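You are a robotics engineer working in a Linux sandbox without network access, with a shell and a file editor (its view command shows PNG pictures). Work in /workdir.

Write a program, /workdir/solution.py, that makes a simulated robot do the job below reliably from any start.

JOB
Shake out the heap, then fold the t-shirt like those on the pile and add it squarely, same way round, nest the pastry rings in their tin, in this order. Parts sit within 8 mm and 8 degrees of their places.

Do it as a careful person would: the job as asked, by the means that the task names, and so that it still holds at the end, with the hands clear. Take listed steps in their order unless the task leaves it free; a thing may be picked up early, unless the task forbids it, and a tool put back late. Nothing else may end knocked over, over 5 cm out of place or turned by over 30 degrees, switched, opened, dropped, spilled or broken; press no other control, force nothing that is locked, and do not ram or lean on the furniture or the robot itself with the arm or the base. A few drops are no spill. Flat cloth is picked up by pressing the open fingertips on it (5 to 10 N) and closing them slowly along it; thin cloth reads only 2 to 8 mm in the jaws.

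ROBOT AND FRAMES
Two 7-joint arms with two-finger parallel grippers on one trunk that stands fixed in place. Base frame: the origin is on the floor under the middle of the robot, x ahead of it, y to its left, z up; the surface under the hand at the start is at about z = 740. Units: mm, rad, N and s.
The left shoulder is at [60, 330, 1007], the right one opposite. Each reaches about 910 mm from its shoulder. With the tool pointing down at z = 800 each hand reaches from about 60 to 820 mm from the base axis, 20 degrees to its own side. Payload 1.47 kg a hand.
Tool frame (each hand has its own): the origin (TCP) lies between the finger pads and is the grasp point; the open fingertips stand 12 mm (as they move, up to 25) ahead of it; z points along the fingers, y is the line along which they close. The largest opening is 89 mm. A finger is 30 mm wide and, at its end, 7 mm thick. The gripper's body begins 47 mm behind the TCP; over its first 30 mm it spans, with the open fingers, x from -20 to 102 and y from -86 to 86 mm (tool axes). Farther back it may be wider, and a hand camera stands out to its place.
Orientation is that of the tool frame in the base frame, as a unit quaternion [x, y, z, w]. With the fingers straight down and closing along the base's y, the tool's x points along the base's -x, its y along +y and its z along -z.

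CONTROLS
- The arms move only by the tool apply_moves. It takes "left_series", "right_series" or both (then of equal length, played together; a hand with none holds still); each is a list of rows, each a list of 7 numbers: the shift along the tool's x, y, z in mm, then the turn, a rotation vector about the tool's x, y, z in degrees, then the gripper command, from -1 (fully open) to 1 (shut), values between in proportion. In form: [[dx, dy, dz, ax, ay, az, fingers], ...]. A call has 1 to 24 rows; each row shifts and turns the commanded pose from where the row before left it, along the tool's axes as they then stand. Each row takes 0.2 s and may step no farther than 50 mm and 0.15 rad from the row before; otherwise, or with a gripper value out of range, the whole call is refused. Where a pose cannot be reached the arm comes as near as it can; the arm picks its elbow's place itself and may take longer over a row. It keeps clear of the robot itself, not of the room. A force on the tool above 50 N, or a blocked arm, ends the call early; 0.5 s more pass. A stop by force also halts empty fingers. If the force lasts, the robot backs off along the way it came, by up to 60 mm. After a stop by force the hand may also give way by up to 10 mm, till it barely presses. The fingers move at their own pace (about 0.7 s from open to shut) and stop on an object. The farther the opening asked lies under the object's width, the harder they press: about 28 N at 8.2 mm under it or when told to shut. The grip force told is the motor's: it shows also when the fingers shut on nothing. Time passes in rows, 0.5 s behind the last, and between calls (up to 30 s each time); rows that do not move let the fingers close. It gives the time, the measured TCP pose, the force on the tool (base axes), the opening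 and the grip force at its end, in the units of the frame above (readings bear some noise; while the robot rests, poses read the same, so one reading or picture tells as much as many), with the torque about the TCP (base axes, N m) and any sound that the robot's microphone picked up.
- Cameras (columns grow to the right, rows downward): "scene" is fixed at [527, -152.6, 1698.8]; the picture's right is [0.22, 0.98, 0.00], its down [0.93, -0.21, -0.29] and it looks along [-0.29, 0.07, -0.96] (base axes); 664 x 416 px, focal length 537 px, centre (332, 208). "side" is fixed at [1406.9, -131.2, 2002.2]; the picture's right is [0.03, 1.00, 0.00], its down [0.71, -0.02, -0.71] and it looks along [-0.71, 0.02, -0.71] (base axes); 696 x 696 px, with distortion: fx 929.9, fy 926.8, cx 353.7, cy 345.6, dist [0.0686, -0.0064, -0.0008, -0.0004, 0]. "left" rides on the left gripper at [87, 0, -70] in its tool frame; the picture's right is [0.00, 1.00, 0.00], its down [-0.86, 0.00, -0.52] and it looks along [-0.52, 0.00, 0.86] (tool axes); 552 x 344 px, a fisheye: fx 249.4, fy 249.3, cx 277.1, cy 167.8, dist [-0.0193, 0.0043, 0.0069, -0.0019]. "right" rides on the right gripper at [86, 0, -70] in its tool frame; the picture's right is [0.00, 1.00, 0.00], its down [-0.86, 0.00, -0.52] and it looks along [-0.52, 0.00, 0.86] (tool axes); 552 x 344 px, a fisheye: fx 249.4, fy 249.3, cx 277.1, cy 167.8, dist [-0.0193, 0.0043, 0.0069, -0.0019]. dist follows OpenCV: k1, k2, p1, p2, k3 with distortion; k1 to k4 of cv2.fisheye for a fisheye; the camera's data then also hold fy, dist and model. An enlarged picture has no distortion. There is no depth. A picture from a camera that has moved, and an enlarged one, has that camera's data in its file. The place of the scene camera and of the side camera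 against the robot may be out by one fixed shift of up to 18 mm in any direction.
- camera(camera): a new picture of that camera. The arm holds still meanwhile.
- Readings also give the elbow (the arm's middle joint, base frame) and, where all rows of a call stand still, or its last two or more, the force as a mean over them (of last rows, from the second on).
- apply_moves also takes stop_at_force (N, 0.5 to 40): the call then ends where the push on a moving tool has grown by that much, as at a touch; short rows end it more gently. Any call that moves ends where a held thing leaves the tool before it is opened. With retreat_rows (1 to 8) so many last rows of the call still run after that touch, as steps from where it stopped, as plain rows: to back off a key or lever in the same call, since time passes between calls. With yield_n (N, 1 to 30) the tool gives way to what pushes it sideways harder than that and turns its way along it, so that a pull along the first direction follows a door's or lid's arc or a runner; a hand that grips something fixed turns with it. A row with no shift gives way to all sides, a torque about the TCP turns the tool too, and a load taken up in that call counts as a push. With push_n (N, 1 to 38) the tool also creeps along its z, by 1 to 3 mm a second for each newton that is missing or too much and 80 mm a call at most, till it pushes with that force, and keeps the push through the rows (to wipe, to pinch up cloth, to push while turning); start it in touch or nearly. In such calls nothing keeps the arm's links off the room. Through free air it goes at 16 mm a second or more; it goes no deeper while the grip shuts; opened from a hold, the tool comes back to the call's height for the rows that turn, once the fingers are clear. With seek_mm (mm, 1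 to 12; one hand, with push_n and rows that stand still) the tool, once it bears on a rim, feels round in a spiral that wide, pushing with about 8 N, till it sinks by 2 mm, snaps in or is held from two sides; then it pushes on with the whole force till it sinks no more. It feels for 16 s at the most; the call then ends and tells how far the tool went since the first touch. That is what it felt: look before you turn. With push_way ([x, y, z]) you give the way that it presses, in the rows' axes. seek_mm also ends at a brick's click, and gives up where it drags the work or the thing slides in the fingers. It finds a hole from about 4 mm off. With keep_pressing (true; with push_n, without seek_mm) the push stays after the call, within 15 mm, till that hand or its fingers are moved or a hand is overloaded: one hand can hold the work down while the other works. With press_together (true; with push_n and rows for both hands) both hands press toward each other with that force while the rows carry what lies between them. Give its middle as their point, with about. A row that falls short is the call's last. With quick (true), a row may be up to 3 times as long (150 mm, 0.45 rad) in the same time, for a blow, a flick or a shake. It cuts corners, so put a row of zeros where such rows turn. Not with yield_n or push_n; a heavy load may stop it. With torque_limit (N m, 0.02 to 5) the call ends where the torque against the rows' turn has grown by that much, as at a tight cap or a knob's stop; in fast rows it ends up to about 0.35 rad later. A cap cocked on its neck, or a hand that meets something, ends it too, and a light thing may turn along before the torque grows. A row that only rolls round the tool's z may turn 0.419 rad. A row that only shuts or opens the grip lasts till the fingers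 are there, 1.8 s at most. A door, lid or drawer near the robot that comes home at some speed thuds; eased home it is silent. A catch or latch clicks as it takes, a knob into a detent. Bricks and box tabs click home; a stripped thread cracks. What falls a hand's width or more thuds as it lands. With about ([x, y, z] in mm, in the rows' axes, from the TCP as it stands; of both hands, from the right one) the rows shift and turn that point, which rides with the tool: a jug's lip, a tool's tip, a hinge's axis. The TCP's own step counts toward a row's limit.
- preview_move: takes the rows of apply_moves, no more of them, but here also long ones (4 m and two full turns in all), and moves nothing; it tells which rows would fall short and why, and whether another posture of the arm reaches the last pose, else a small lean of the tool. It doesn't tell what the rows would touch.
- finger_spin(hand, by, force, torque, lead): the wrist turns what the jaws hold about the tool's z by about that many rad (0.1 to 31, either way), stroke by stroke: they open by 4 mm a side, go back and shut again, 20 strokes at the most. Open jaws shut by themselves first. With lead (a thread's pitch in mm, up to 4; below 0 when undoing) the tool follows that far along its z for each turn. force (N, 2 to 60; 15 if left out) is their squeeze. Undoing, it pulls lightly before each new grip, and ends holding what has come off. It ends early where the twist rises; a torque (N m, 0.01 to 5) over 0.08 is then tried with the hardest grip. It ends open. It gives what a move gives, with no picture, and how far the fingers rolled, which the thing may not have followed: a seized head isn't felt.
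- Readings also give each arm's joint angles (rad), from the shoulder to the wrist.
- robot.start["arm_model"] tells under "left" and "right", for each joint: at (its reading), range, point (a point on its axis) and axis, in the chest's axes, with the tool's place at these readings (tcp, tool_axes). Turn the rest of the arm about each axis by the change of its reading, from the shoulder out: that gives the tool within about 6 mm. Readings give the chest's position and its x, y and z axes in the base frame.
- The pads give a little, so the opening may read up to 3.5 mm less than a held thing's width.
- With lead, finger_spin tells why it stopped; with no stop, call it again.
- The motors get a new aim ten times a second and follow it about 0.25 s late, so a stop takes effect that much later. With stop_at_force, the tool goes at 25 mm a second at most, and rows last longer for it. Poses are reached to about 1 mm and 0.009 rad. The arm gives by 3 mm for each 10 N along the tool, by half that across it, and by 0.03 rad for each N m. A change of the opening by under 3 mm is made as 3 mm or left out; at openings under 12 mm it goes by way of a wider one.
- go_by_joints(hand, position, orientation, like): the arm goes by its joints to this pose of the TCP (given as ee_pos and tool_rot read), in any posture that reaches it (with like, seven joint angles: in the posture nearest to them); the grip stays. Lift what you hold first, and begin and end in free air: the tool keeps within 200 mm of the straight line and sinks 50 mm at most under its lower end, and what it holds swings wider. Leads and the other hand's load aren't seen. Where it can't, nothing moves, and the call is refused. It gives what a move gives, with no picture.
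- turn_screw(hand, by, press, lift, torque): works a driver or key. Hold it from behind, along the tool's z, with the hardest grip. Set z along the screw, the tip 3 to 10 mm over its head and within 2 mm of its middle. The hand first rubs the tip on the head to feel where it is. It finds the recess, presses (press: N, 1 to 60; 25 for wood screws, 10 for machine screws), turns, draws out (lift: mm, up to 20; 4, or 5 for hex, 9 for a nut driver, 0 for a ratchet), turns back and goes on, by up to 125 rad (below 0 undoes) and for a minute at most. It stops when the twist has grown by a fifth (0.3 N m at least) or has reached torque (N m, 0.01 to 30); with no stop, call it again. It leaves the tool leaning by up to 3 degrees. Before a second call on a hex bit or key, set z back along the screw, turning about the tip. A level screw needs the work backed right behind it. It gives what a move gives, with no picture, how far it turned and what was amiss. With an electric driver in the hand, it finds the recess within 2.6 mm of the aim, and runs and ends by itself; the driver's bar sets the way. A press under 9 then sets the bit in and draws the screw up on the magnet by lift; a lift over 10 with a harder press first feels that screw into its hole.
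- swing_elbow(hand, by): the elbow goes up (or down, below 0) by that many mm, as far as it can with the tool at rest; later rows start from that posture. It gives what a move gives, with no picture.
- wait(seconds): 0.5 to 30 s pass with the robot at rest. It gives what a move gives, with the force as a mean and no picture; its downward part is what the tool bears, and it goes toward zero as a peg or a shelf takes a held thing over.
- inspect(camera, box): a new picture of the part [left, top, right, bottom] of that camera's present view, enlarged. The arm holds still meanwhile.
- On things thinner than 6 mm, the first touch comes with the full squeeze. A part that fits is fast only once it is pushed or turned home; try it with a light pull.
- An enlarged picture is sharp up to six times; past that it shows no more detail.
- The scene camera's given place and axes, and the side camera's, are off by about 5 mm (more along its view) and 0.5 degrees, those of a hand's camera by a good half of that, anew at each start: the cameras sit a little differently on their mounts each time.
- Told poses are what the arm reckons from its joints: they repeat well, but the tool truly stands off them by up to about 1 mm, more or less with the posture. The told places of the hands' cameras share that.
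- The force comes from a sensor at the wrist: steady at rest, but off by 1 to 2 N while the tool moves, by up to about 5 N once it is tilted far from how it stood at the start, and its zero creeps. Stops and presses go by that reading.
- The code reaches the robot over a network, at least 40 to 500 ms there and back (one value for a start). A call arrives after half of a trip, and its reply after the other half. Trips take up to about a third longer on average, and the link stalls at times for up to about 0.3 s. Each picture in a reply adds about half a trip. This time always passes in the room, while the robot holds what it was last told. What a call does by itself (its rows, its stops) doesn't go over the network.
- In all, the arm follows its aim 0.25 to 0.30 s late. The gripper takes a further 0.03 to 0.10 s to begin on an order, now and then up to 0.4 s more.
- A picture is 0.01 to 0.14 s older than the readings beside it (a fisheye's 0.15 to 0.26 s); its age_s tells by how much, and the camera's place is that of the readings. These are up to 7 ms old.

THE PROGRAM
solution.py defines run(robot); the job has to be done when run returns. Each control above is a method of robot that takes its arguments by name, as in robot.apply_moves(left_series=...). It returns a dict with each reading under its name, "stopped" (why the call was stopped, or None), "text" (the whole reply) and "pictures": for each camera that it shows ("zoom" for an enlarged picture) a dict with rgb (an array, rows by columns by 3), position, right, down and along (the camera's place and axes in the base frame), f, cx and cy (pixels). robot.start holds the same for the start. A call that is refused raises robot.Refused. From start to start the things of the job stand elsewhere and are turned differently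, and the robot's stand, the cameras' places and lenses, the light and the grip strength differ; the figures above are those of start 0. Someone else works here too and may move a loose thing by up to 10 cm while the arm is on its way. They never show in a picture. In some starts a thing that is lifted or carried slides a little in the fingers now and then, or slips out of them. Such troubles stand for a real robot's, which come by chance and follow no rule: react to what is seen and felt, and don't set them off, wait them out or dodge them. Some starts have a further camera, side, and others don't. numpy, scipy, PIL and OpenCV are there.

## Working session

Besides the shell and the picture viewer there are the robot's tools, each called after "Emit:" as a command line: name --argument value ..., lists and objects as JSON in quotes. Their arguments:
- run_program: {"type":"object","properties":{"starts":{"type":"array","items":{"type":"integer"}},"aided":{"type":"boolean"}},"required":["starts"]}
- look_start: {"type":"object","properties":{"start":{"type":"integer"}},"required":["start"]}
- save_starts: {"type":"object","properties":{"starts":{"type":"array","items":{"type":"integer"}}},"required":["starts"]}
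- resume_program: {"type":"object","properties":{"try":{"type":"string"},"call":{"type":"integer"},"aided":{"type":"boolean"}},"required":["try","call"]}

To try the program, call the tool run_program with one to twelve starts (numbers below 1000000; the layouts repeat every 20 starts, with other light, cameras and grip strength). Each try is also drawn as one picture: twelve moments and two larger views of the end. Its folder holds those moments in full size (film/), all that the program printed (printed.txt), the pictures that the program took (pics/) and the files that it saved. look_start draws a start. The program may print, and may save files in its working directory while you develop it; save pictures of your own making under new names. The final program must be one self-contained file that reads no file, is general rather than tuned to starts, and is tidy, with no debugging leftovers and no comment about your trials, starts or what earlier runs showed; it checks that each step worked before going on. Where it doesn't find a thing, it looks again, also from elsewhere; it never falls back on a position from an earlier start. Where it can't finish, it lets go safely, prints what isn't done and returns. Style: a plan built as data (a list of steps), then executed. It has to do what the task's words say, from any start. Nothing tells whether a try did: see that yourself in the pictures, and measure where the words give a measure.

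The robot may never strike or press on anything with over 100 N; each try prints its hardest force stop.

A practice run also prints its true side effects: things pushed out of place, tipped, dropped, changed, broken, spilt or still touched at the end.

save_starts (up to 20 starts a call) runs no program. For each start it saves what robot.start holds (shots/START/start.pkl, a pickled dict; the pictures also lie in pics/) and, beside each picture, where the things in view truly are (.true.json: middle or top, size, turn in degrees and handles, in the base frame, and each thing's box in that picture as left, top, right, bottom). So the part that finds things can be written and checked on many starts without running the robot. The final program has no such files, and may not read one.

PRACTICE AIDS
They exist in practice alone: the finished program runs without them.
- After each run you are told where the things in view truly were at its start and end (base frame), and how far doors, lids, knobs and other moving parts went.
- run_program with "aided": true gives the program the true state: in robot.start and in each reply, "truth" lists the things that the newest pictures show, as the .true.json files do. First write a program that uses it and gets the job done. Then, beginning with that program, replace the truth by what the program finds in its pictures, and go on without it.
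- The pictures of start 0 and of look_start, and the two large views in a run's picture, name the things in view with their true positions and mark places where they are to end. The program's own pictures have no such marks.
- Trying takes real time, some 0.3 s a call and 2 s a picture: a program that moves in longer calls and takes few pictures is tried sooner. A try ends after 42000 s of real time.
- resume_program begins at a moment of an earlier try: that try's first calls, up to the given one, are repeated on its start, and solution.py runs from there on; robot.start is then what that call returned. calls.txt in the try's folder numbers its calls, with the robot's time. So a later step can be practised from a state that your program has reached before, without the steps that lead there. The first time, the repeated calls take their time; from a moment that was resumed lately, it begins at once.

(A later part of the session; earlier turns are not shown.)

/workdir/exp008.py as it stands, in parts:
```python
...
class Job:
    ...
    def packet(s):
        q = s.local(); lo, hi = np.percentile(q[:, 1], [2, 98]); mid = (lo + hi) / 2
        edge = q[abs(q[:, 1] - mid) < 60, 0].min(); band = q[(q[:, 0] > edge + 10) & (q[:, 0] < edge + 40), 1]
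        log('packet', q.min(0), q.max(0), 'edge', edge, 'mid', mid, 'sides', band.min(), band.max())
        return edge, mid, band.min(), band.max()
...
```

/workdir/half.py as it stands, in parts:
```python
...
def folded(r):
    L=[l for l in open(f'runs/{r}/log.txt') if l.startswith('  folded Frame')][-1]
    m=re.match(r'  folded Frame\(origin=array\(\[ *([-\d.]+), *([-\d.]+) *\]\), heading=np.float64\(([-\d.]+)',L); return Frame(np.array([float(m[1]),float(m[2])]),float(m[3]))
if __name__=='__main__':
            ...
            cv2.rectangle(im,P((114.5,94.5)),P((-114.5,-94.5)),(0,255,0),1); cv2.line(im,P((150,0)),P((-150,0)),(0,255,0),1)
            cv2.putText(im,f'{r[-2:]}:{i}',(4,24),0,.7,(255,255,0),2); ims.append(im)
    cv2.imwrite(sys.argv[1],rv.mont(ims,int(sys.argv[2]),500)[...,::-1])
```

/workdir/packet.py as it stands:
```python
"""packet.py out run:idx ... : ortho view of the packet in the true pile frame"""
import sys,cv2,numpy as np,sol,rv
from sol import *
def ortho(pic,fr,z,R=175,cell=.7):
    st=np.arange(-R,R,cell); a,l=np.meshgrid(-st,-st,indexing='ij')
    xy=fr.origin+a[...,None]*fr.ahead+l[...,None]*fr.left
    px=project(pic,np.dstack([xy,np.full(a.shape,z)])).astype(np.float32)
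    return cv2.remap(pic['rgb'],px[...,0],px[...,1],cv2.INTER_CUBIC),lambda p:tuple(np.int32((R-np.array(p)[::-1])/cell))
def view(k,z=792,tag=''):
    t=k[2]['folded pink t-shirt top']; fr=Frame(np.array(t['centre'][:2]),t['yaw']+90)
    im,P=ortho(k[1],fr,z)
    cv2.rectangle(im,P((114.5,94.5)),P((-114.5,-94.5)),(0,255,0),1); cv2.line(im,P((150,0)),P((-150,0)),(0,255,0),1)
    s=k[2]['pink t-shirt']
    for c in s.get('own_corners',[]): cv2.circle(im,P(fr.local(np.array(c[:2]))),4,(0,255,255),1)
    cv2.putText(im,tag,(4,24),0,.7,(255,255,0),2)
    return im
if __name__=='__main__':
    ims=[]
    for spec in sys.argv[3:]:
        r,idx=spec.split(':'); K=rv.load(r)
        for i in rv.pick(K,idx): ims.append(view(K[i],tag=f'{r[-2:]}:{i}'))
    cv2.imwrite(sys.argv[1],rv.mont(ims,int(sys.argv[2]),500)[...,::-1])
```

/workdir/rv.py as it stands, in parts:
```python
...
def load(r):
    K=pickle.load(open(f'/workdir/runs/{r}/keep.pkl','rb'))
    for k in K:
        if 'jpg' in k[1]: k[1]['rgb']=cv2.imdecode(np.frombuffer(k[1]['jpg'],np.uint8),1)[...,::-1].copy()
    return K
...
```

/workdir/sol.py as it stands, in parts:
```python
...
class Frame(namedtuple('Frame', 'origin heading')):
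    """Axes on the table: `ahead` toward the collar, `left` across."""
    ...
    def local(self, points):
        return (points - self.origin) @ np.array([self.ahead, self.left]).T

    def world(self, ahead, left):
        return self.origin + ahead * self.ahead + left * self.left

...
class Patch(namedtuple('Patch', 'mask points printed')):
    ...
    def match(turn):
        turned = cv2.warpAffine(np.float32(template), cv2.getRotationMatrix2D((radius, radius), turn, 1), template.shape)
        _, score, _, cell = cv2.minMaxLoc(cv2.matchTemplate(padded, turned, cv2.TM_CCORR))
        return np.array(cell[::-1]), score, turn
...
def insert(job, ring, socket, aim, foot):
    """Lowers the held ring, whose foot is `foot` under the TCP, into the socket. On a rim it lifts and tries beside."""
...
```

Emit:
run_program --starts '[62,63,64,65,66,67,68]' --aided true

```text
start 62: the program ran to its end; ended at 302 s after 124 calls; force stops 0; side effects: class tee is still touched; picture: runs/018_start62/film.png
truly, at the start (base frame, mm): pink t-shirt middle [486.0, -335.0, 775.0], its own corners (two of the hem, then the upper outer ends) [[552.0, -339.0, 741.0], [494.0, -340.0, 741.0], [451.0, -241.0, 741.0], [541.0, -414.0, 746.0]], the middle of its top edge [400.0, -335.0, 750.0], 19% lying open; ring tin middle [403.0, -33.0, 751.0], turned -63.0 degrees; largest pastry ring middle [412.0, 79.0, 756.0], turned -96.0 degrees; large pastry ring middle [302.0, -19.0, 756.0], turned -77.0 degrees; medium pastry ring middle [333.0, 60.0, 756.0], turned -84.0 degrees; small pastry ring middle [428.0, 148.0, 756.0], turned -75.0 degrees; smallest pastry ring middle [284.0, 38.0, 756.0], turned -81.0 degrees; folded pink t-shirt middle [646.0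, 10.0, 771.0], turned -101.0 degrees; folded pink t-shirt middle [644.0, 10.0, 750.0], turned -104.0 degrees
truly, at the end (base frame, mm): pink t-shirt middle [456.0, -330.0, 745.0], its own corners (two of the hem, then the upper outer ends) [[270.0, -181.0, 758.0], [248.0, -469.0, 749.0], [588.0, -566.0, 741.0], [529.0, -196.0, 748.0]], the middle of its top edge [647.0, -310.0, 742.0], 88% lying open; ring tin middle [403.0, -33.0, 751.0], turned -63.0 degrees; largest pastry ring middle [412.0, 79.0, 756.0], turned -96.0 degrees; large pastry ring middle [302.0, -19.0, 756.0], turned -77.0 degrees; medium pastry ring middle [333.0, 60.0, 756.0], turned -84.0 degrees; small pastry ring middle [428.0, 148.0, 756.0], turned -75.0 degrees; smallest pastry ring middle [284.0, 38.0, 756.0], turned -81.0 degrees; serving board middle [528.0, -778.0, 747.0], turned -90.0 degrees; espresso cup middle [353.0, -638.0, 764.0], turned 90.0 degrees; leaflet middle [783.0, -750.0, 873.0], turned -90.0 degrees; mini canele middle [355.0, -725.0, 756.0], turned -90.0 degrees; white truffle middle [283.0, -617.0, 753.0], turned -89.0 degrees; mini tartlet middle [283.0, -688.0, 751.0], turned -90.0 degrees; mousse glass middle [355.0, -800.0, 763.0], turned -90.0 degrees; checked napkin middle [841.0, -331.0, 764.0], its own corners [[832.0, -342.0, 741.0], [764.0, -428.0, 748.0], [949.0, -332.0, 744.0], [888.0, -226.0, 740.0]], 20% lying open; pistachio cake middle [283.0, -765.0, 749.0], turned -90.0 degrees
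have it lie squarely: the t-shirt does not lie squarely on the pile
lay it flat: the t-shirt does not lie flat
cap in take_the_far_corner

start 63: the program ran to its end; ended at 319 s after 149 calls; force stops 0; side effects: none; picture: runs/018_start63/film.png
truly, at the start (base frame, mm): pink t-shirt middle [486.0, -335.0, 775.0], its own corners (two of the hem, then the upper outer ends) [[552.0, -339.0, 741.0], [494.0, -340.0, 741.0], [451.0, -241.0, 741.0], [541.0, -414.0, 746.0]], the middle of its top edge [400.0, -335.0, 750.0], 19% lying open; ring tin middle [384.0, -54.0, 751.0], turned -116.0 degrees; largest pastry ring middle [428.0, 75.0, 756.0], turned -79.0 degrees; large pastry ring middle [293.0, -50.0, 756.0], turned -78.0 degrees; medium pastry ring middle [262.0, 59.0, 756.0], turned -81.0 degrees; small pastry ring middle [352.0, 136.0, 756.0], turned -77.0 degrees; smallest pastry ring middle [360.0, 66.0, 756.0], turned -111.0 degrees; folded pink t-shirt middle [634.0, -9.0, 771.0], turned -89.0 degrees; folded pink t-shirt middle [632.0, -6.0, 750.0], turned -91.0 degrees; espresso cup middle [353.0, -638.0, 764.0], turned 90.0 degrees; white truffle middle [283.0, -615.0, 753.0], turned -90.0 degrees
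truly, at the end (base frame, mm): pink t-shirt middle [616.0, -10.0, 795.0], its own corners (two of the hem, then the upper outer ends) [[692.0, 9.0, 789.0], [698.0, -55.0, 791.0], [648.0, 23.0, 798.0], [687.0, -28.0, 803.0]], the middle of its top edge [730.0, 8.0, 783.0], 29% lying open; ring tin middle [384.0, -54.0, 751.0], turned -116.0 degrees; largest pastry ring middle [385.0, -52.0, 760.0], turned -95.0 degrees; large pastry ring middle [385.0, -54.0, 760.0], turned -79.0 degrees; medium pastry ring middle [384.0, -53.0, 760.0], turned -76.0 degrees; small pastry ring middle [384.0, -52.0, 760.0], turned -97.0 degrees; smallest pastry ring middle [384.0, -52.0, 760.0], turned -126.0 degrees; espresso cup middle [353.0, -638.0, 764.0], turned 90.0 degrees; white truffle middle [284.0, -618.0, 753.0], turned -89.0 degrees; mini tartlet middle [283.0, -688.0, 751.0], turned -90.0 degrees; mini canele middle [355.0, -725.0, 756.0], turned -90.0 degrees; folded pink t-shirt middle [634.0, -9.0, 771.0], turned -89.0 degrees; folded pink t-shirt middle [632.0, -6.0, 750.0], turned -91.0 degrees; pistachio cake middle [283.0, -765.0, 749.0], turned -90.0 degrees; mousse glass middle [355.0, -800.0, 763.0], turned -90.0 degrees
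undone 0

start 64: the program ran to its end; ended at 303 s after 119 calls; force stops 0; side effects: class tee is still touched; picture: runs/018_start64/film.png
truly, at the start (base frame, mm): pink t-shirt middle [486.0, -335.0, 775.0], its own corners (two of the hem, then the upper outer ends) [[552.0, -339.0, 741.0], [494.0, -340.0, 741.0], [451.0, -241.0, 741.0], [541.0, -414.0, 746.0]], the middle of its top edge [400.0, -335.0, 750.0], 19% lying open; ring tin middle [395.0, -61.0, 751.0], turned -59.0 degrees; largest pastry ring middle [502.0, 71.0, 756.0], turned -84.0 degrees; large pastry ring middle [403.0, 36.0, 756.0], turned -75.0 degrees; medium pastry ring middle [330.0, 39.0, 756.0], turned -106.0 degrees; small pastry ring middle [370.0, 110.0, 756.0], turned -77.0 degrees; smallest pastry ring middle [303.0, 135.0, 756.0], turned -65.0 degrees; folded pink t-shirt middle [680.0, -33.0, 771.0], turned -86.0 degrees; folded pink t-shirt middle [681.0, -27.0, 750.0], turned -88.0 degrees
truly, at the end (base frame, mm): pink t-shirt middle [733.0, -345.0, 947.0], its own corners (two of the hem, then the upper outer ends) [[759.0, -503.0, 1165.0], [748.0, -191.0, 1166.0], [717.0, -196.0, 811.0], [702.0, -548.0, 812.0]], the middle of its top edge [750.0, -339.0, 745.0], 15% lying open; ring tin middle [395.0, -61.0, 751.0], turned -59.0 degrees; largest pastry ring middle [502.0, 71.0, 756.0], turned -84.0 degrees; large pastry ring middle [403.0, 36.0, 756.0], turned -75.0 degrees; medium pastry ring middle [330.0, 39.0, 756.0], turned -106.0 degrees; small pastry ring middle [370.0, 110.0, 756.0], turned -77.0 degrees; smallest pastry ring middle [303.0, 135.0, 756.0], turned -65.0 degrees; folded pink t-shirt middle [680.0, -33.0,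 771.0], turned -86.0 degrees; leaflet middle [783.0, -750.0, 873.0], turned -90.0 degrees
have it lie squarely: the t-shirt does not lie squarely on the pile
cap in lay_flat

start 65: the program ran to its end; ended at 327 s after 118 calls; force stops 0; side effects: class tee is still touched; picture: runs/018_start65/film.png
truly, at the start (base frame, mm): pink t-shirt middle [494.0, -325.0, 775.0], its own corners (two of the hem, then the upper outer ends) [[428.0, -321.0, 741.0], [486.0, -320.0, 741.0], [528.0, -420.0, 741.0], [439.0, -247.0, 746.0]], the middle of its top edge [580.0, -326.0, 750.0], 19% lying open; ring tin middle [405.0, -54.0, 751.0], turned -101.0 degrees; largest pastry ring middle [394.0, 68.0, 756.0], turned -108.0 degrees; large pastry ring middle [323.0, -22.0, 756.0], turned -95.0 degrees; medium pastry ring middle [315.0, 64.0, 756.0], turned -54.0 degrees; small pastry ring middle [408.0, 137.0, 756.0], turned -104.0 degrees; smallest pastry ring middle [284.0, 160.0, 756.0], turned -97.0 degrees; folded pink t-shirt middle [611.0, -72.0, 771.0], turned -78.0 degrees; folded pink t-shirt middle [610.0, -63.0, 750.0], turned -81.0 degrees
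truly, at the end (base frame, mm): pink t-shirt middle [747.0, -48.0, 932.0], its own corners (two of the hem, then the upper outer ends) [[751.0, -49.0, 856.0], [749.0, -92.0, 852.0], [740.0, -27.0, 891.0], [768.0, -64.0, 870.0]], the middle of its top edge [779.0, -37.0, 815.0], 9% lying open; ring tin middle [405.0, -54.0, 751.0], turned -101.0 degrees; largest pastry ring middle [394.0, 68.0, 756.0], turned -108.0 degrees; large pastry ring middle [323.0, -22.0, 756.0], turned -95.0 degrees; medium pastry ring middle [315.0, 64.0, 756.0], turned -54.0 degrees; small pastry ring middle [408.0, 137.0, 756.0], turned -104.0 degrees; smallest pastry ring middle [284.0, 160.0, 756.0], turned -97.0 degrees; folded pink t-shirt middle [611.0, -72.0, 771.0], turned -78.0 degrees; folded pink t-shirt middle [610.0, -63.0, 750.0], turned -81.0 degrees; checked napkin middle [843.0, -330.0, 764.0], its own corners [[833.0, -342.0, 741.0], [773.0, -429.0, 754.0], [949.0, -332.0, 744.0], [888.0, -226.0, 740.0]], 20% lying open; leaflet middle [1036.0, -190.0, 873.0], turned 90.0 degrees
spread the t-shirt: the hem does not show
cap in add_to_pile

start 66: the program ran to its end; ended at 302 s after 110 calls; force stops 0; side effects: class tee is still touched; picture: runs/018_start66/film.png
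truly, at the start (base frame, mm): pink t-shirt middle [494.0, -325.0, 775.0], its own corners (two of the hem, then the upper outer ends) [[428.0, -321.0, 741.0], [486.0, -320.0, 741.0], [528.0, -420.0, 741.0], [439.0, -247.0, 746.0]], the middle of its top edge [580.0, -326.0, 750.0], 19% lying open; ring tin middle [467.0, -33.0, 751.0], turned -69.0 degrees; largest pastry ring middle [388.0, 84.0, 756.0], turned -94.0 degrees; large pastry ring middle [323.0, -40.0, 756.0], turned -82.0 degrees; medium pastry ring middle [298.0, 51.0, 756.0], turned -85.0 degrees; small pastry ring middle [457.0, 87.0, 756.0], turned -118.0 degrees; smallest pastry ring middle [432.0, 165.0, 756.0], turned -107.0 degrees; folded pink t-shirt middle [670.0, -4.0, 771.0], turned -99.0 degrees; folded pink t-shirt middle [668.0, -6.0, 750.0], turned -101.0 degrees
truly, at the end (base frame, mm): pink t-shirt middle [635.0, -391.0, 971.0], its own corners (two of the hem, then the upper outer ends) [[636.0, -177.0, 1064.0], [629.0, -187.0, 903.0], [602.0, -447.0, 800.0], [651.0, -511.0, 960.0]], the middle of its top edge [613.0, -573.0, 965.0], 18% lying open; ring tin middle [467.0, -33.0, 751.0], turned -69.0 degrees; largest pastry ring middle [388.0, 84.0, 756.0], turned -94.0 degrees; large pastry ring middle [323.0, -40.0, 756.0], turned -82.0 degrees; medium pastry ring middle [298.0, 51.0, 756.0], turned -85.0 degrees; small pastry ring middle [457.0, 87.0, 756.0], turned -118.0 degrees; smallest pastry ring middle [432.0, 165.0, 756.0], turned -107.0 degrees; folded pink t-shirt middle [670.0, -4.0, 771.0], turned -99.0 degrees; leaflet middle [783.0, -750.0, 873.0], turned -90.0 degrees; folded pink t-shirt middle [668.0, -6.0, 750.0], turned -101.0 degrees; checked napkin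 middle [845.0, -332.0, 762.0], its own corners [[832.0, -342.0, 741.0], [775.0, -443.0, 750.0], [949.0, -332.0, 744.0], [890.0, -226.0, 741.0]], 21% lying open; espresso cup middle [353.0, -638.0, 764.0], turned 90.0 degrees; serving board middle [528.0, -778.0, 747.0], turned -90.0 degrees
fold its first side: the first fold does not lie right
cap in fold_first_side

start 67: the program ran to its end; ended at 301 s after 110 calls; force stops 0; side effects: class tee is still touched; picture: runs/018_start67/film.png
truly, at the start (base frame, mm): pink t-shirt middle [494.0, -325.0, 775.0], its own corners (two of the hem, then the upper outer ends) [[428.0, -321.0, 741.0], [486.0, -320.0, 741.0], [529.0, -419.0, 741.0], [439.0, -247.0, 746.0]], the middle of its top edge [580.0, -325.0, 750.0], 19% lying open; ring tin middle [380.0, -33.0, 751.0], turned -98.0 degrees; largest pastry ring middle [390.0, 78.0, 756.0], turned -76.0 degrees; large pastry ring middle [297.0, -23.0, 756.0], turned -88.0 degrees; medium pastry ring middle [302.0, 57.0, 756.0], turned -101.0 degrees; small pastry ring middle [358.0, 169.0, 756.0], turned -87.0 degrees; smallest pastry ring middle [251.0, 137.0, 756.0], turned -101.0 degrees; folded pink t-shirt middle [608.0, -20.0, 771.0], turned -114.0 degrees; folded pink t-shirt middle [606.0, -10.0, 750.0], turned -116.0 degrees; checked napkin middle [838.0, -331.0, 766.0], its own corners [[832.0, -343.0, 741.0], [761.0, -419.0, 746.0], [949.0, -332.0, 744.0], [888.0, -226.0, 740.0]], 19% lying open
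truly, at the end (base frame, mm): pink t-shirt middle [404.0, -341.0, 759.0], its own corners (two of the hem, then the upper outer ends) [[384.0, -209.0, 742.0], [357.0, -186.0, 745.0], [324.0, -393.0, 751.0], [435.0, -281.0, 756.0]], the middle of its top edge [499.0, -400.0, 741.0], 31% lying open; ring tin middle [380.0, -33.0, 751.0], turned -98.0 degrees; largest pastry ring middle [390.0, 78.0, 756.0], turned -76.0 degrees; large pastry ring middle [297.0, -23.0, 756.0], turned -88.0 degrees; medium pastry ring middle [302.0, 57.0, 756.0], turned -101.0 degrees; small pastry ring middle [358.0, 169.0, 756.0], turned -87.0 degrees; smallest pastry ring middle [251.0, 137.0, 756.0], turned -101.0 degrees; folded pink t-shirt middle [606.0, -19.0, 771.0], turned -113.0 degrees; folded pink t-shirt middle [604.0, -10.0, 750.0], turned -116.0 degrees; espresso cup middle [353.0, -638.0, 764.0], turned 90.0 degrees; white truffle middle [284.0, -618.0, 753.0], turned -89.0 degrees; mini tartlet middle [283.0, -688.0, 751.0], turned -90.0 degrees; mini canele middle [355.0, -725.0, 756.0], turned -90.0 degrees; pistachio cake middle [283.0, -765.0, 749.0], turned -90.0 degrees; mousse glass middle [355.0, -800.0, 763.0], turned -90.0 degrees
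have it lie squarely: forced
cap in take_a_corner

start 68: the program ran to its end; ended at 388 s after 164 calls; force stops 0; side effects: none; picture: runs/018_start68/film.png
truly, at the start (base frame, mm): pink t-shirt middle [494.0, -325.0, 775.0], its own corners (two of the hem, then the upper outer ends) [[428.0, -321.0, 741.0], [486.0, -320.0, 741.0], [528.0, -420.0, 741.0], [439.0, -247.0, 746.0]], the middle of its top edge [580.0, -326.0, 750.0], 19% lying open; ring tin middle [377.0, -17.0, 751.0], turned -83.0 degrees; largest pastry ring middle [374.0, 82.0, 756.0], turned -91.0 degrees; large pastry ring middle [289.0, -41.0, 756.0], turned -75.0 degrees; medium pastry ring middle [280.0, 30.0, 756.0], turned -88.0 degrees; small pastry ring middle [433.0, 150.0, 756.0], turned -99.0 degrees; smallest pastry ring middle [345.0, 170.0, 756.0], turned -83.0 degrees; folded pink t-shirt middle [589.0, -19.0, 771.0], turned -96.0 degrees; folded pink t-shirt middle [587.0, -21.0, 750.0], turned -99.0 degrees
truly, at the end (base frame, mm): pink t-shirt middle [573.0, -16.0, 796.0], its own corners (two of the hem, then the upper outer ends) [[655.0, 39.0, 787.0], [641.0, -84.0, 786.0], [599.0, 13.0, 797.0], [625.0, -73.0, 800.0]], the middle of its top edge [687.0, -19.0, 784.0], 27% lying open; ring tin middle [377.0, -17.0, 751.0], turned -83.0 degrees; largest pastry ring middle [376.0, -16.0, 760.0], turned -99.0 degrees; large pastry ring middle [377.0, -16.0, 760.0], turned -87.0 degrees; medium pastry ring middle [376.0, -16.0, 760.0], turned -82.0 degrees; small pastry ring middle [377.0, -16.0, 760.0], turned -124.0 degrees; smallest pastry ring middle [377.0, -17.0, 760.0], turned -98.0 degrees; espresso cup middle [353.0, -638.0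, 764.0], turned 90.0 degrees; white truffle middle [283.0, -615.0, 753.0], turned -90.0 degrees; folded pink t-shirt middle [587.0, -19.0, 771.0], turned -96.0 degrees; folded pink t-shirt middle [585.0, -21.0, 750.0], turned -98.0 degrees; mini tartlet middle [283.0, -688.0, 751.0], turned -90.0 degrees; mini canele middle [355.0, -725.0, 756.0], turned -90.0 degrees; pistachio cake middle [283.0, -765.0, 749.0], turned -90.0 degrees; mousse glass middle [355.0, -800.0, 763.0], turned -90.0 degrees
undone 0
```

```bash
cd /workdir; for s in 62 63 64 65 66 67 68; do echo "== $s"; grep -h -e STEP -e STOPPED runs/018_start$s/log.txt | grep -v -e ring -e gauge | awk '/STEP/{printf "%s %s | ", substr($2,1,10),$6} /STOPPED/{printf "!! "}'; echo; grep -h -e CHECK -e TRUEPILE runs/018_start$s/log.txt; grep -h "STOP " runs/018_start$s/log.txt | cut -c1-150; done; python3 - <<'E'
import rv
for s in range(62,69):
    K=rv.load(f'018_start{s}'); print(s,' '.join(f'{i}{k[0][0]+k[0][5:7]}' for i,k in enumerate(K) if 'ring' not in k[0] and 'gauge' not in k[0]))
E
```

```text
== 62
survey 0 | shake_heap 7.8 | take_a_cor 18.5 | take_the_f 29.8 | spread_til 45.3 | lay_flat 60.7 | fold_first 78.7 | fold_secon 119.5 | fold_in_ha 132.3 | add_to_pil 157.6 | check_logg 194.4 | !! shake_heap 203.0 | take_a_cor 219.4 | take_the_f 230.2 | spread_til 245.6 | lay_flat 272.5 | !! take_a_cor 291.4 | take_the_f 302.4 | 
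   CHECK share 0.8 turn 3.0 neck [-7.5, 22.1] extent [[-114.5, 102.8], [-88.9, 96.9]]
   TRUEPILE [-4.0, 2.7] 0.2 {'centre': [-13.0, -1.0], 'corners': [[710.0, -93.0, 802.0], [744.0, 96.0, 775.0], [551.0, 109.0, 794.0], [523.0, -47.0, 801.0]], 'top_z': 816.0, 'own_corners': [[91.0, 10.0], [84.0, -48.0], [29.0, 38.0], [31.0, -43.0]], 'lies_open': 0.27, 'neck': [97.0, 20.0]}
== 63
survey 0 | shake_heap 8.6 | take_a_cor 23.3 | take_the_f 34.6 | spread_til 51.1 | lay_flat 84.4 | fold_first 103.9 | fold_secon 124.2 | fold_in_ha 138.0 | add_to_pil 166.1 | check_logg 205.3 | 
   CHECK share 0.9 turn 3.0 neck [11.9, 6.7] extent [[-121.5, 107.4], [-94.3, 103.6]]
   TRUEPILE [-4.2, 0.7] 1.3 {'centre': [-18.0, -1.0], 'corners': [[523.0, -104.0, 795.0], [738.0, -90.0, 790.0], [705.0, 104.0, 789.0], [510.0, 59.0, 794.0]], 'top_z': 815.0, 'own_corners': [[58.0, 17.0], [63.0, -47.0], [15.0, 32.0], [53.0, -20.0]], 'lies_open': 0.29, 'neck': [96.0, 15.0]}
== 64
survey 0 | shake_heap 8.1 | take_a_cor 20.0 | take_the_f 30.7 | spread_til 46.6 | lay_flat 63.2 | fold_first 82.2 | fold_secon 123.4 | fold_in_ha 138.2 | add_to_pil 164.0 | check_logg 204.0 | !! shake_heap 212.2 | take_a_cor 228.1 | take_the_f 238.8 | spread_til 252.7 | lay_flat 292.2 | 
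   CHECK share 0.9 turn 3.0 neck [15.3, 22.0] extent [[-120.0, 120.6], [-103.4, 101.6]]
   TRUEPILE [-0.2, 5.3] 0.8 {'centre': [-11.0, 2.0], 'corners': [[576.0, -124.0, 798.0], [791.0, -112.0, 812.0], [775.0, 75.0, 777.0], [557.0, 40.0, 789.0]], 'top_z': 819.0, 'own_corners': [[53.0, 21.0], [32.0, -59.0], [66.0, -6.0], [52.0, -40.0]], 'lies_open': 0.32, 'neck': [120.0, 14.0]}
== 65
survey 0 | shake_heap 8.2 | take_a_cor 19.8 | take_the_f 31.0 | spread_til 46.0 | !! take_a_cor 164.4 | take_the_f 164.4 | spread_til 180.6 | lay_flat 215.2 | fold_first 235.7 | fold_secon 257.9 | fold_in_ha 272.2 | add_to_pil 298.3 | 
== 66
survey 0 | shake_heap 8.2 | take_a_cor 19.4 | take_the_f 30.0 | spread_til 45.6 | lay_flat 78.2 | fold_first 96.8 | !! take_a_cor 193.9 | take_the_f 204.7 | spread_til 219.5 | lay_flat 251.6 | fold_first 271.2 | 
== 67
survey 0 | shake_heap 9.1 | take_a_cor 22.5 | take_the_f 34.9 | spread_til 51.2 | lay_flat 88.2 | fold_first 109.5 | fold_secon 173.6 | fold_in_ha 189.7 | add_to_pil 221.2 | check_logg 266.4 | !! shake_heap 275.5 | take_a_cor 292.9 | 
   CHECK share 0.9 turn 1.5 neck [7.3, 5.7] extent [[-117.5, 112.1], [-84.5, 98.2]]
   TRUEPILE [0.5, 1.2] 0.1 {'centre': [-12.0, -3.0], 'corners': [[678.0, -123.0, 796.0], [719.0, 42.0, 791.0], [529.0, 86.0, 803.0], [473.0, -50.0, 788.0]], 'top_z': 821.0, 'own_corners': [[68.0, 22.0], [62.0, -25.0], [28.0, 2.0], [62.0, -48.0]], 'lies_open': 0.26, 'neck': [104.0, 6.0]}
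== 68
survey 0 | shake_heap 8.6 | take_a_cor 24.2 | take_the_f 36.1 | spread_til 52.2 | lay_flat 86.0 | fold_first 106.9 | fold_secon 170.1 | fold_in_ha 186.3 | add_to_pil 216.2 | check_logg 261.6 | 
   CHECK share 0.9 turn 0.0 neck [6.7, 12.8] extent [[-117.1, 104.4], [-85.5, 96.1]]
   TRUEPILE [-0.8, 0.3] 0.1 {'centre': [-14.0, 2.0], 'corners': [[685.0, -94.0, 794.0], [677.0, 74.0, 786.0], [487.0, 71.0, 798.0], [463.0, -84.0, 792.0]], 'top_z': 817.0, 'own_corners': [[62.0, 65.0], [60.0, -59.0], [9.0, 33.0], [43.0, -50.0]], 'lies_open': 0.27, 'neck': [99.0, 10.0]}
62 0sy 1s_h 2ta_ 3tth 4sd_ 5lla 6ffi 7ffi 8fse 9fin 10fin 11fin 12fin 13ao_ 14ao_ 15ao_ 16ao_ 17ao_ 18ao_ 19c_l 20c_l 21ta_ 22tth 23sd_ 24sd_ 25lla 26ta_
63 0sy 1s_h 2ta_ 3tth 4sd_ 5sd_ 6lla 7ffi 8fse 9fin 10fin 11fin 12fin 13ao_ 14ao_ 15ao_ 16ao_ 17ao_ 18ao_ 19c_l 20c_l
64 0sy 1s_h 2ta_ 3tth 4sd_ 5lla 6ffi 7ffi 8fse 9fin 10fin 11fin 12fin 13ao_ 14ao_ 15ao_ 16ao_ 17ao_ 18ao_ 19c_l 20c_l 21ta_ 22tth 23sd_ 24sd_
65 0sy 1s_h 2ta_ 3tth 4sd_ 5sd_ 6sd_ 7sd_ 8sd_ 9sd_ 10tth 11sd_ 12sd_ 13lla 14ffi 15fse 16fin 17fin 18fin 19fin 20ao_ 21ao_ 22ao_
66 0sy 1s_h 2ta_ 3tth 4sd_ 5sd_ 6lla 7ffi 8ffi 9ffi 10ffi 11ffi 12ta_ 13tth 14sd_ 15sd_ 16lla 17ffi
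67 0sy 1s_h 2ta_ 3tth 4sd_ 5sd_ 6lla 7ffi 8ffi 9ffi 10fse 11fin 12fin 13fin 14fin 15ao_ 16ao_ 17ao_ 18ao_ 19ao_ 20ao_ 21c_l 22c_l 23ta_
68 0sy 1s_h 2ta_ 3tth 4sd_ 5sd_ 6lla 7ffi 8ffi 9ffi 10fse 11fin 12fin 13fin 14fin 15ao_ 16ao_ 17ao_ 18ao_ 19ao_ 20ao_ 21c_l 22c_l
```

```bash
cd /workdir; python3 packet.py viz/p18.png 3 018_start62:19 018_start63:19 018_start64:19 018_start67:21 018_start68:21; python3 rv.py viz/o18.png 3 520 018_start62:20 018_start63:20 018_start64:20 018_start67:22 018_start68:22
```

```text
(no output)
```

View /workdir/viz/p18.png

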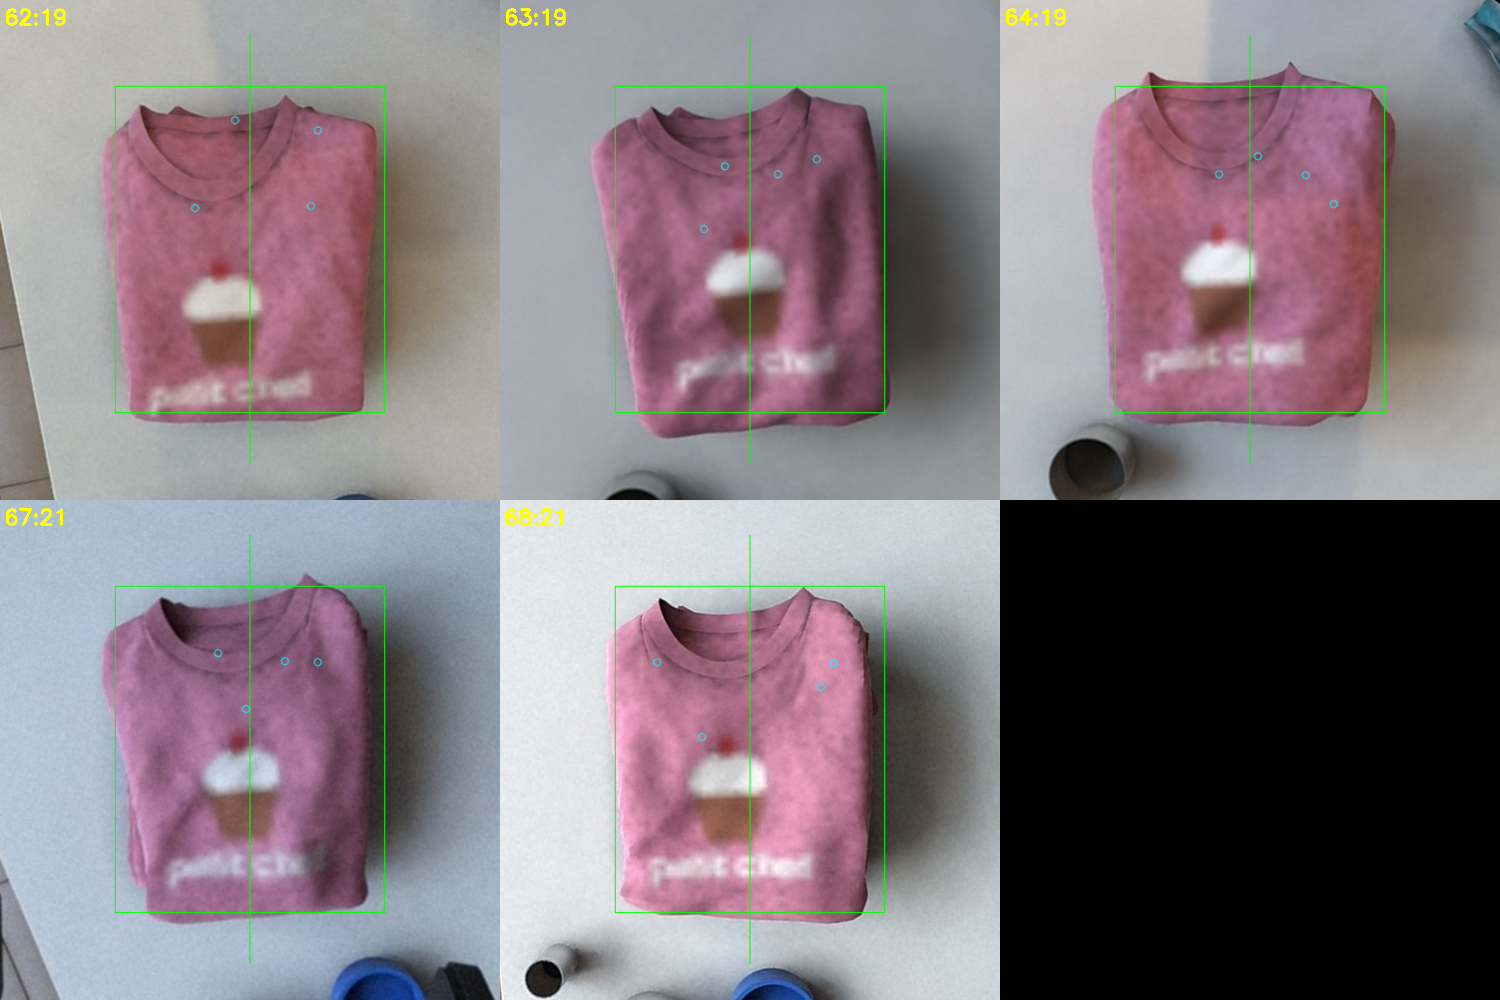

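View /workdir/viz/o18.png

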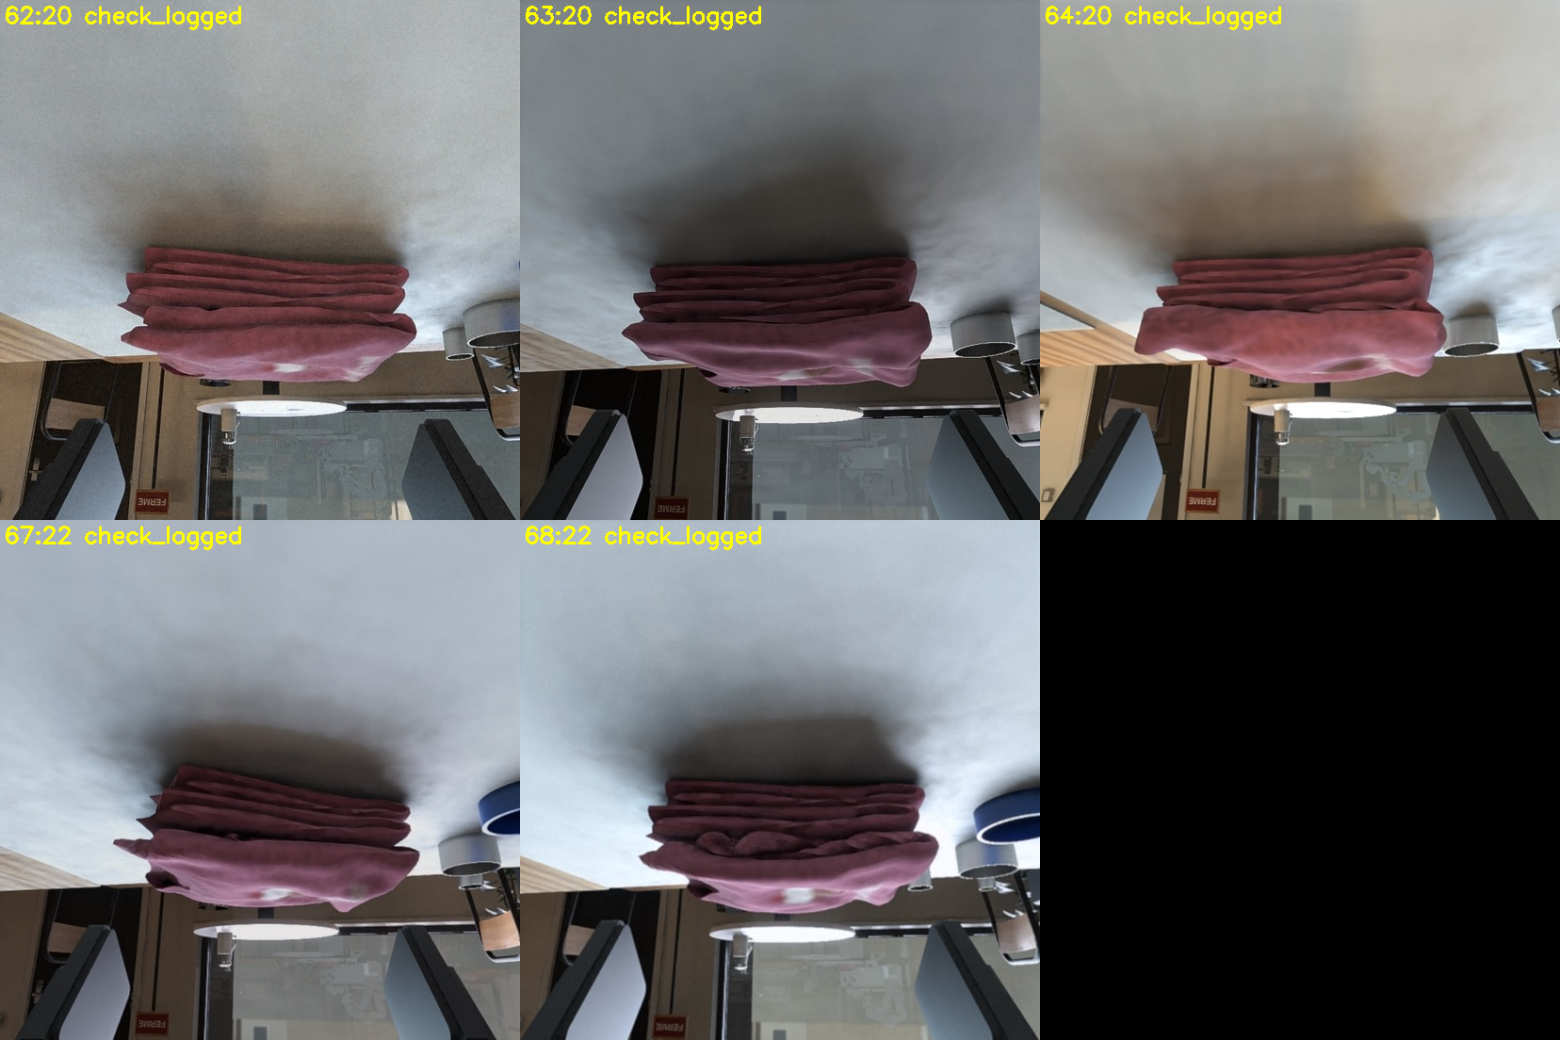

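```bash
cd /workdir; cat spread.py; cat > /tmp/strip.py <<'E'
import sys,re; sys.path.insert(0,'/workdir')
import cv2,numpy as np,rv,packet
from sol import *
def frames(r):
    out=[]
    for l in open(f'runs/{r}/log.txt'):
        m=re.match(r'  folded Frame\(origin=array\(\[ *([-\d.]+), *([-\d.]+) *\]\), heading=np.float64\(([-\d.]+)',l)
        if m:
            f=Frame(np.array([float(m[1]),float(m[2])]),float(m[3]))
            if not out or f.heading!=out[-1].heading: out.append(f)
    return out
ims=[]
for spec in sys.argv[3:]:
    r,a=spec.split(':'); K=rv.load(r); F=frames(r); a=int(a)
    for i,f,c,z in((a-1,F[0],215,744),(a,F[0],215,749),(a+4,F[0],215,752)):
        im,P=packet.ortho(K[i][1],Frame(f.world(c,0),f.heading),z,R=260,cell=1.04)
        for y in(-92,0,92): cv2.line(im,P((250,y)),P((-250,y)),(0,255,0),1)
        t=K[i][2]['pink t-shirt']; g=Frame(f.world(c,0),f.heading)
        if 'neck' in t: cv2.circle(im,P(g.local(np.array(t['neck'][:2]))),5,(0,255,255),1); print(r,i,'neck',g.local(np.array(t['neck'][:2])).round())
        cv2.putText(im,f'{r[-2:]}:{i}',(4,24),0,.7,(255,255,0),2); ims.append(im[:,30:420] if i==a-1 else im[:,120:380])
rows=[np.hstack(ims[k:k+6]) for k in range(0,len(ims),6)]
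cv2.imwrite(sys.argv[1],np.vstack(rows)[...,::-1])
E
python3 /tmp/strip.py viz/st18.png 6 018_start62:8 018_start63:8 018_start64:8 018_start65:15 018_start67:10 018_start68:10
```

```text
"""spread.py out cols size run:idx : top views with fitted outline and true corners (H hem, S sleeve)"""
import sys,cv2,numpy as np,rv
from sol import *
import packet
def view(k,tag):
    fr=Frame(np.array([450.,-370.]),0.)
    im,P=packet.ortho(k[1],fr,744,R=290,cell=1.45)
    t=k[2]['pink t-shirt']
    for n,c in enumerate(t.get('own_corners',[])): cv2.putText(im,'HHSS'[n]+str(n),tuple(np.array(P(fr.local(np.array(c[:2]))))+[-12,6]),0,.55,(0,255,255) if n<2 else (0,255,0),2)
    cv2.circle(im,P(fr.local(np.array(t['neck'][:2]))),5,(255,255,255),2)
    cv2.putText(im,tag,(4,20),0,.6,(255,255,0),2); return im
if __name__=='__main__':
    ims=[]
    for spec in sys.argv[4:]:
        r,idx=spec.split(':'); K=rv.load(r)
        for i in rv.pick(K,idx): ims.append(view(K[i],f'{r.split("start")[1]}:{i} {K[i][0][:8]} t{K[i][4]:.0f}'))
    cv2.imwrite(sys.argv[1],rv.mont(ims,int(sys.argv[2]),int(sys.argv[3]))[...,::-1])
018_start62 7 neck [204. -18.]
018_start62 8 neck [206.  -3.]
018_start62 12 neck [14.  1.]
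018_start63 7 neck [205. -10.]
018_start63 8 neck [206.   3.]
018_start63 12 neck [ 30. -10.]
018_start64 7 neck [213.  -6.]
018_start64 8 neck [212.  -3.]
018_start64 12 neck [53. -8.]
018_start65 14 neck [211. -11.]
018_start65 15 neck [209.   3.]
018_start65 19 neck [35. -4.]
018_start67 9 neck [206. -13.]
018_start67 10 neck [205.   1.]
018_start67 14 neck [35.  9.]
018_start68 9 neck [200. -12.]
018_start68 10 neck [200.  -2.]
018_start68 14 neck [23. -4.]
```

View /workdir/viz/st18.png

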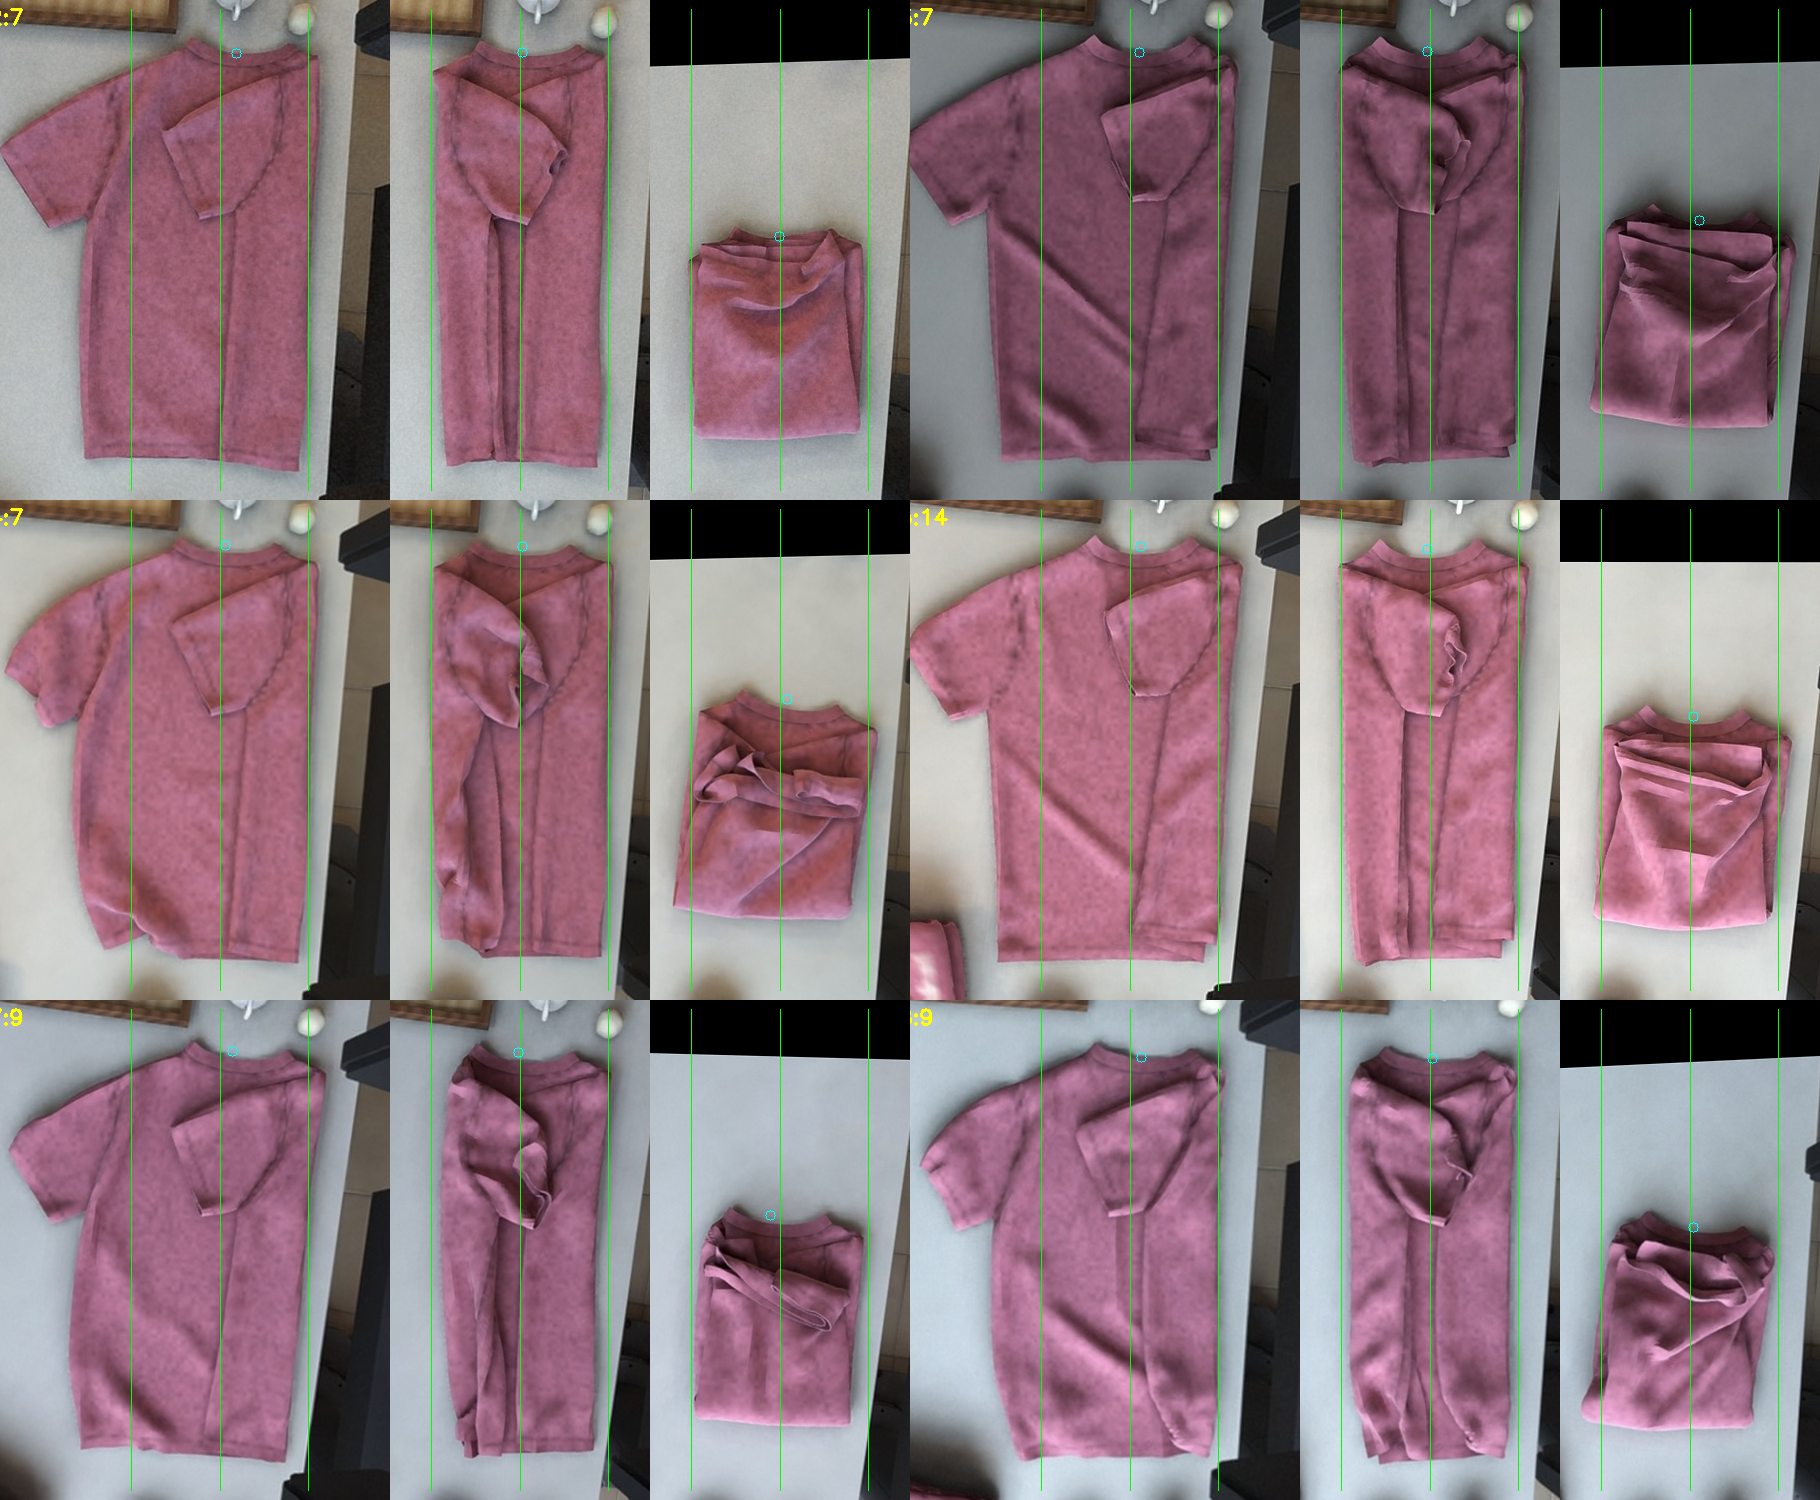

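```bash
cd /workdir; python3 spread.py viz/sp18.png 5 380 018_start65:2-13 018_start62:23-25 018_start66:6-11,16,17 018_start64:23,24; grep -h FIT runs/018_start66/log.txt | cut -c1-170; grep -h FIT runs/018_start62/log.txt | tail -3 | cut -c1-170
```

```text
   FIT [129.9, -501.5] 34.3 area 81924.0 print True {'hem': [0, 0], 'side': [0, 1], 'sleeve': [0, 0], 'shoulder': [1, 1]}
   FIT [552.4, -391.2] 162.9 area 107796.0 print False {'hem': [1, 1], 'side': [1, 1], 'sleeve': [0, 0], 'shoulder': [0, 0]}
   FIT [250.7, -326.7] 2.6 area 128300.0 print True {'hem': [1, 1], 'side': [1, 1], 'sleeve': [0, 0], 'shoulder': [0, 0]}
   FIT [308.5, -151.0] -80.1 area 101872.0 print False {'hem': [1, 0], 'side': [1, 0], 'sleeve': [1, 0], 'shoulder': [0, 0]}
   FIT [332.8, -135.1] -86.8 area 105476.0 print False {'hem': [1, 0], 'side': [1, 0], 'sleeve': [1, 0], 'shoulder': [1, 1]}
   FIT [325.7, -155.5] -85.7 area 101644.0 print False {'hem': [0, 0], 'side': [1, 0], 'sleeve': [1, 0], 'shoulder': [1, 1]}
   FIT [411.1, -155.3] -92.8 area 102468.0 print False {'hem': [0, 1], 'side': [0, 1], 'sleeve': [0, 0], 'shoulder': [0, 0]}
   FIT [284.3, -120.8] -75.8 area 88488.0 print False {'hem': [0, 0], 'side': [1, 0], 'sleeve': [1, 0], 'shoulder': [1, 0]}
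   FIT [362.6, -218.8] -123.2 area 81120.0 print False {'hem': [1, 1], 'side': [1, 0], 'sleeve': [0, 0], 'shoulder': [0, 0]}
   FIT [394.8, -145.9] -93.3 area 114980.0 print True {'hem': [1, 1], 'side': [0, 1], 'sleeve': [0, 0], 'shoulder': [0, 0]}
   FIT [265.3, -332.8] -1.7 area 117124.0 print False {'hem': [1, 1], 'side': [1, 1], 'sleeve': [0, 0], 'shoulder': [0, 0]}
   FIT [333.8, -133.7] -86.0 area 102048.0 print True {'hem': [1, 0], 'side': [1, 0], 'sleeve': [0, 0], 'shoulder': [0, 1]}
   FIT [377.9, -258.0] -135.8 area 55476.0 print False {'hem': [1, 1], 'side': [1, 0], 'sleeve': [0, 0], 'shoulder': [0, 0]}
   FIT [408.4, -137.4] -92.0 area 112192.0 print False {'hem': [1, 1], 'side': [1, 1], 'sleeve': [0, 0], 'shoulder': [0, 0]}
   FIT [236.7, -359.3] 6.1 area 133488.0 print True {'hem': [0, 1], 'side': [1, 0], 'sleeve': [0, 1], 'shoulder': [1, 1]}
```

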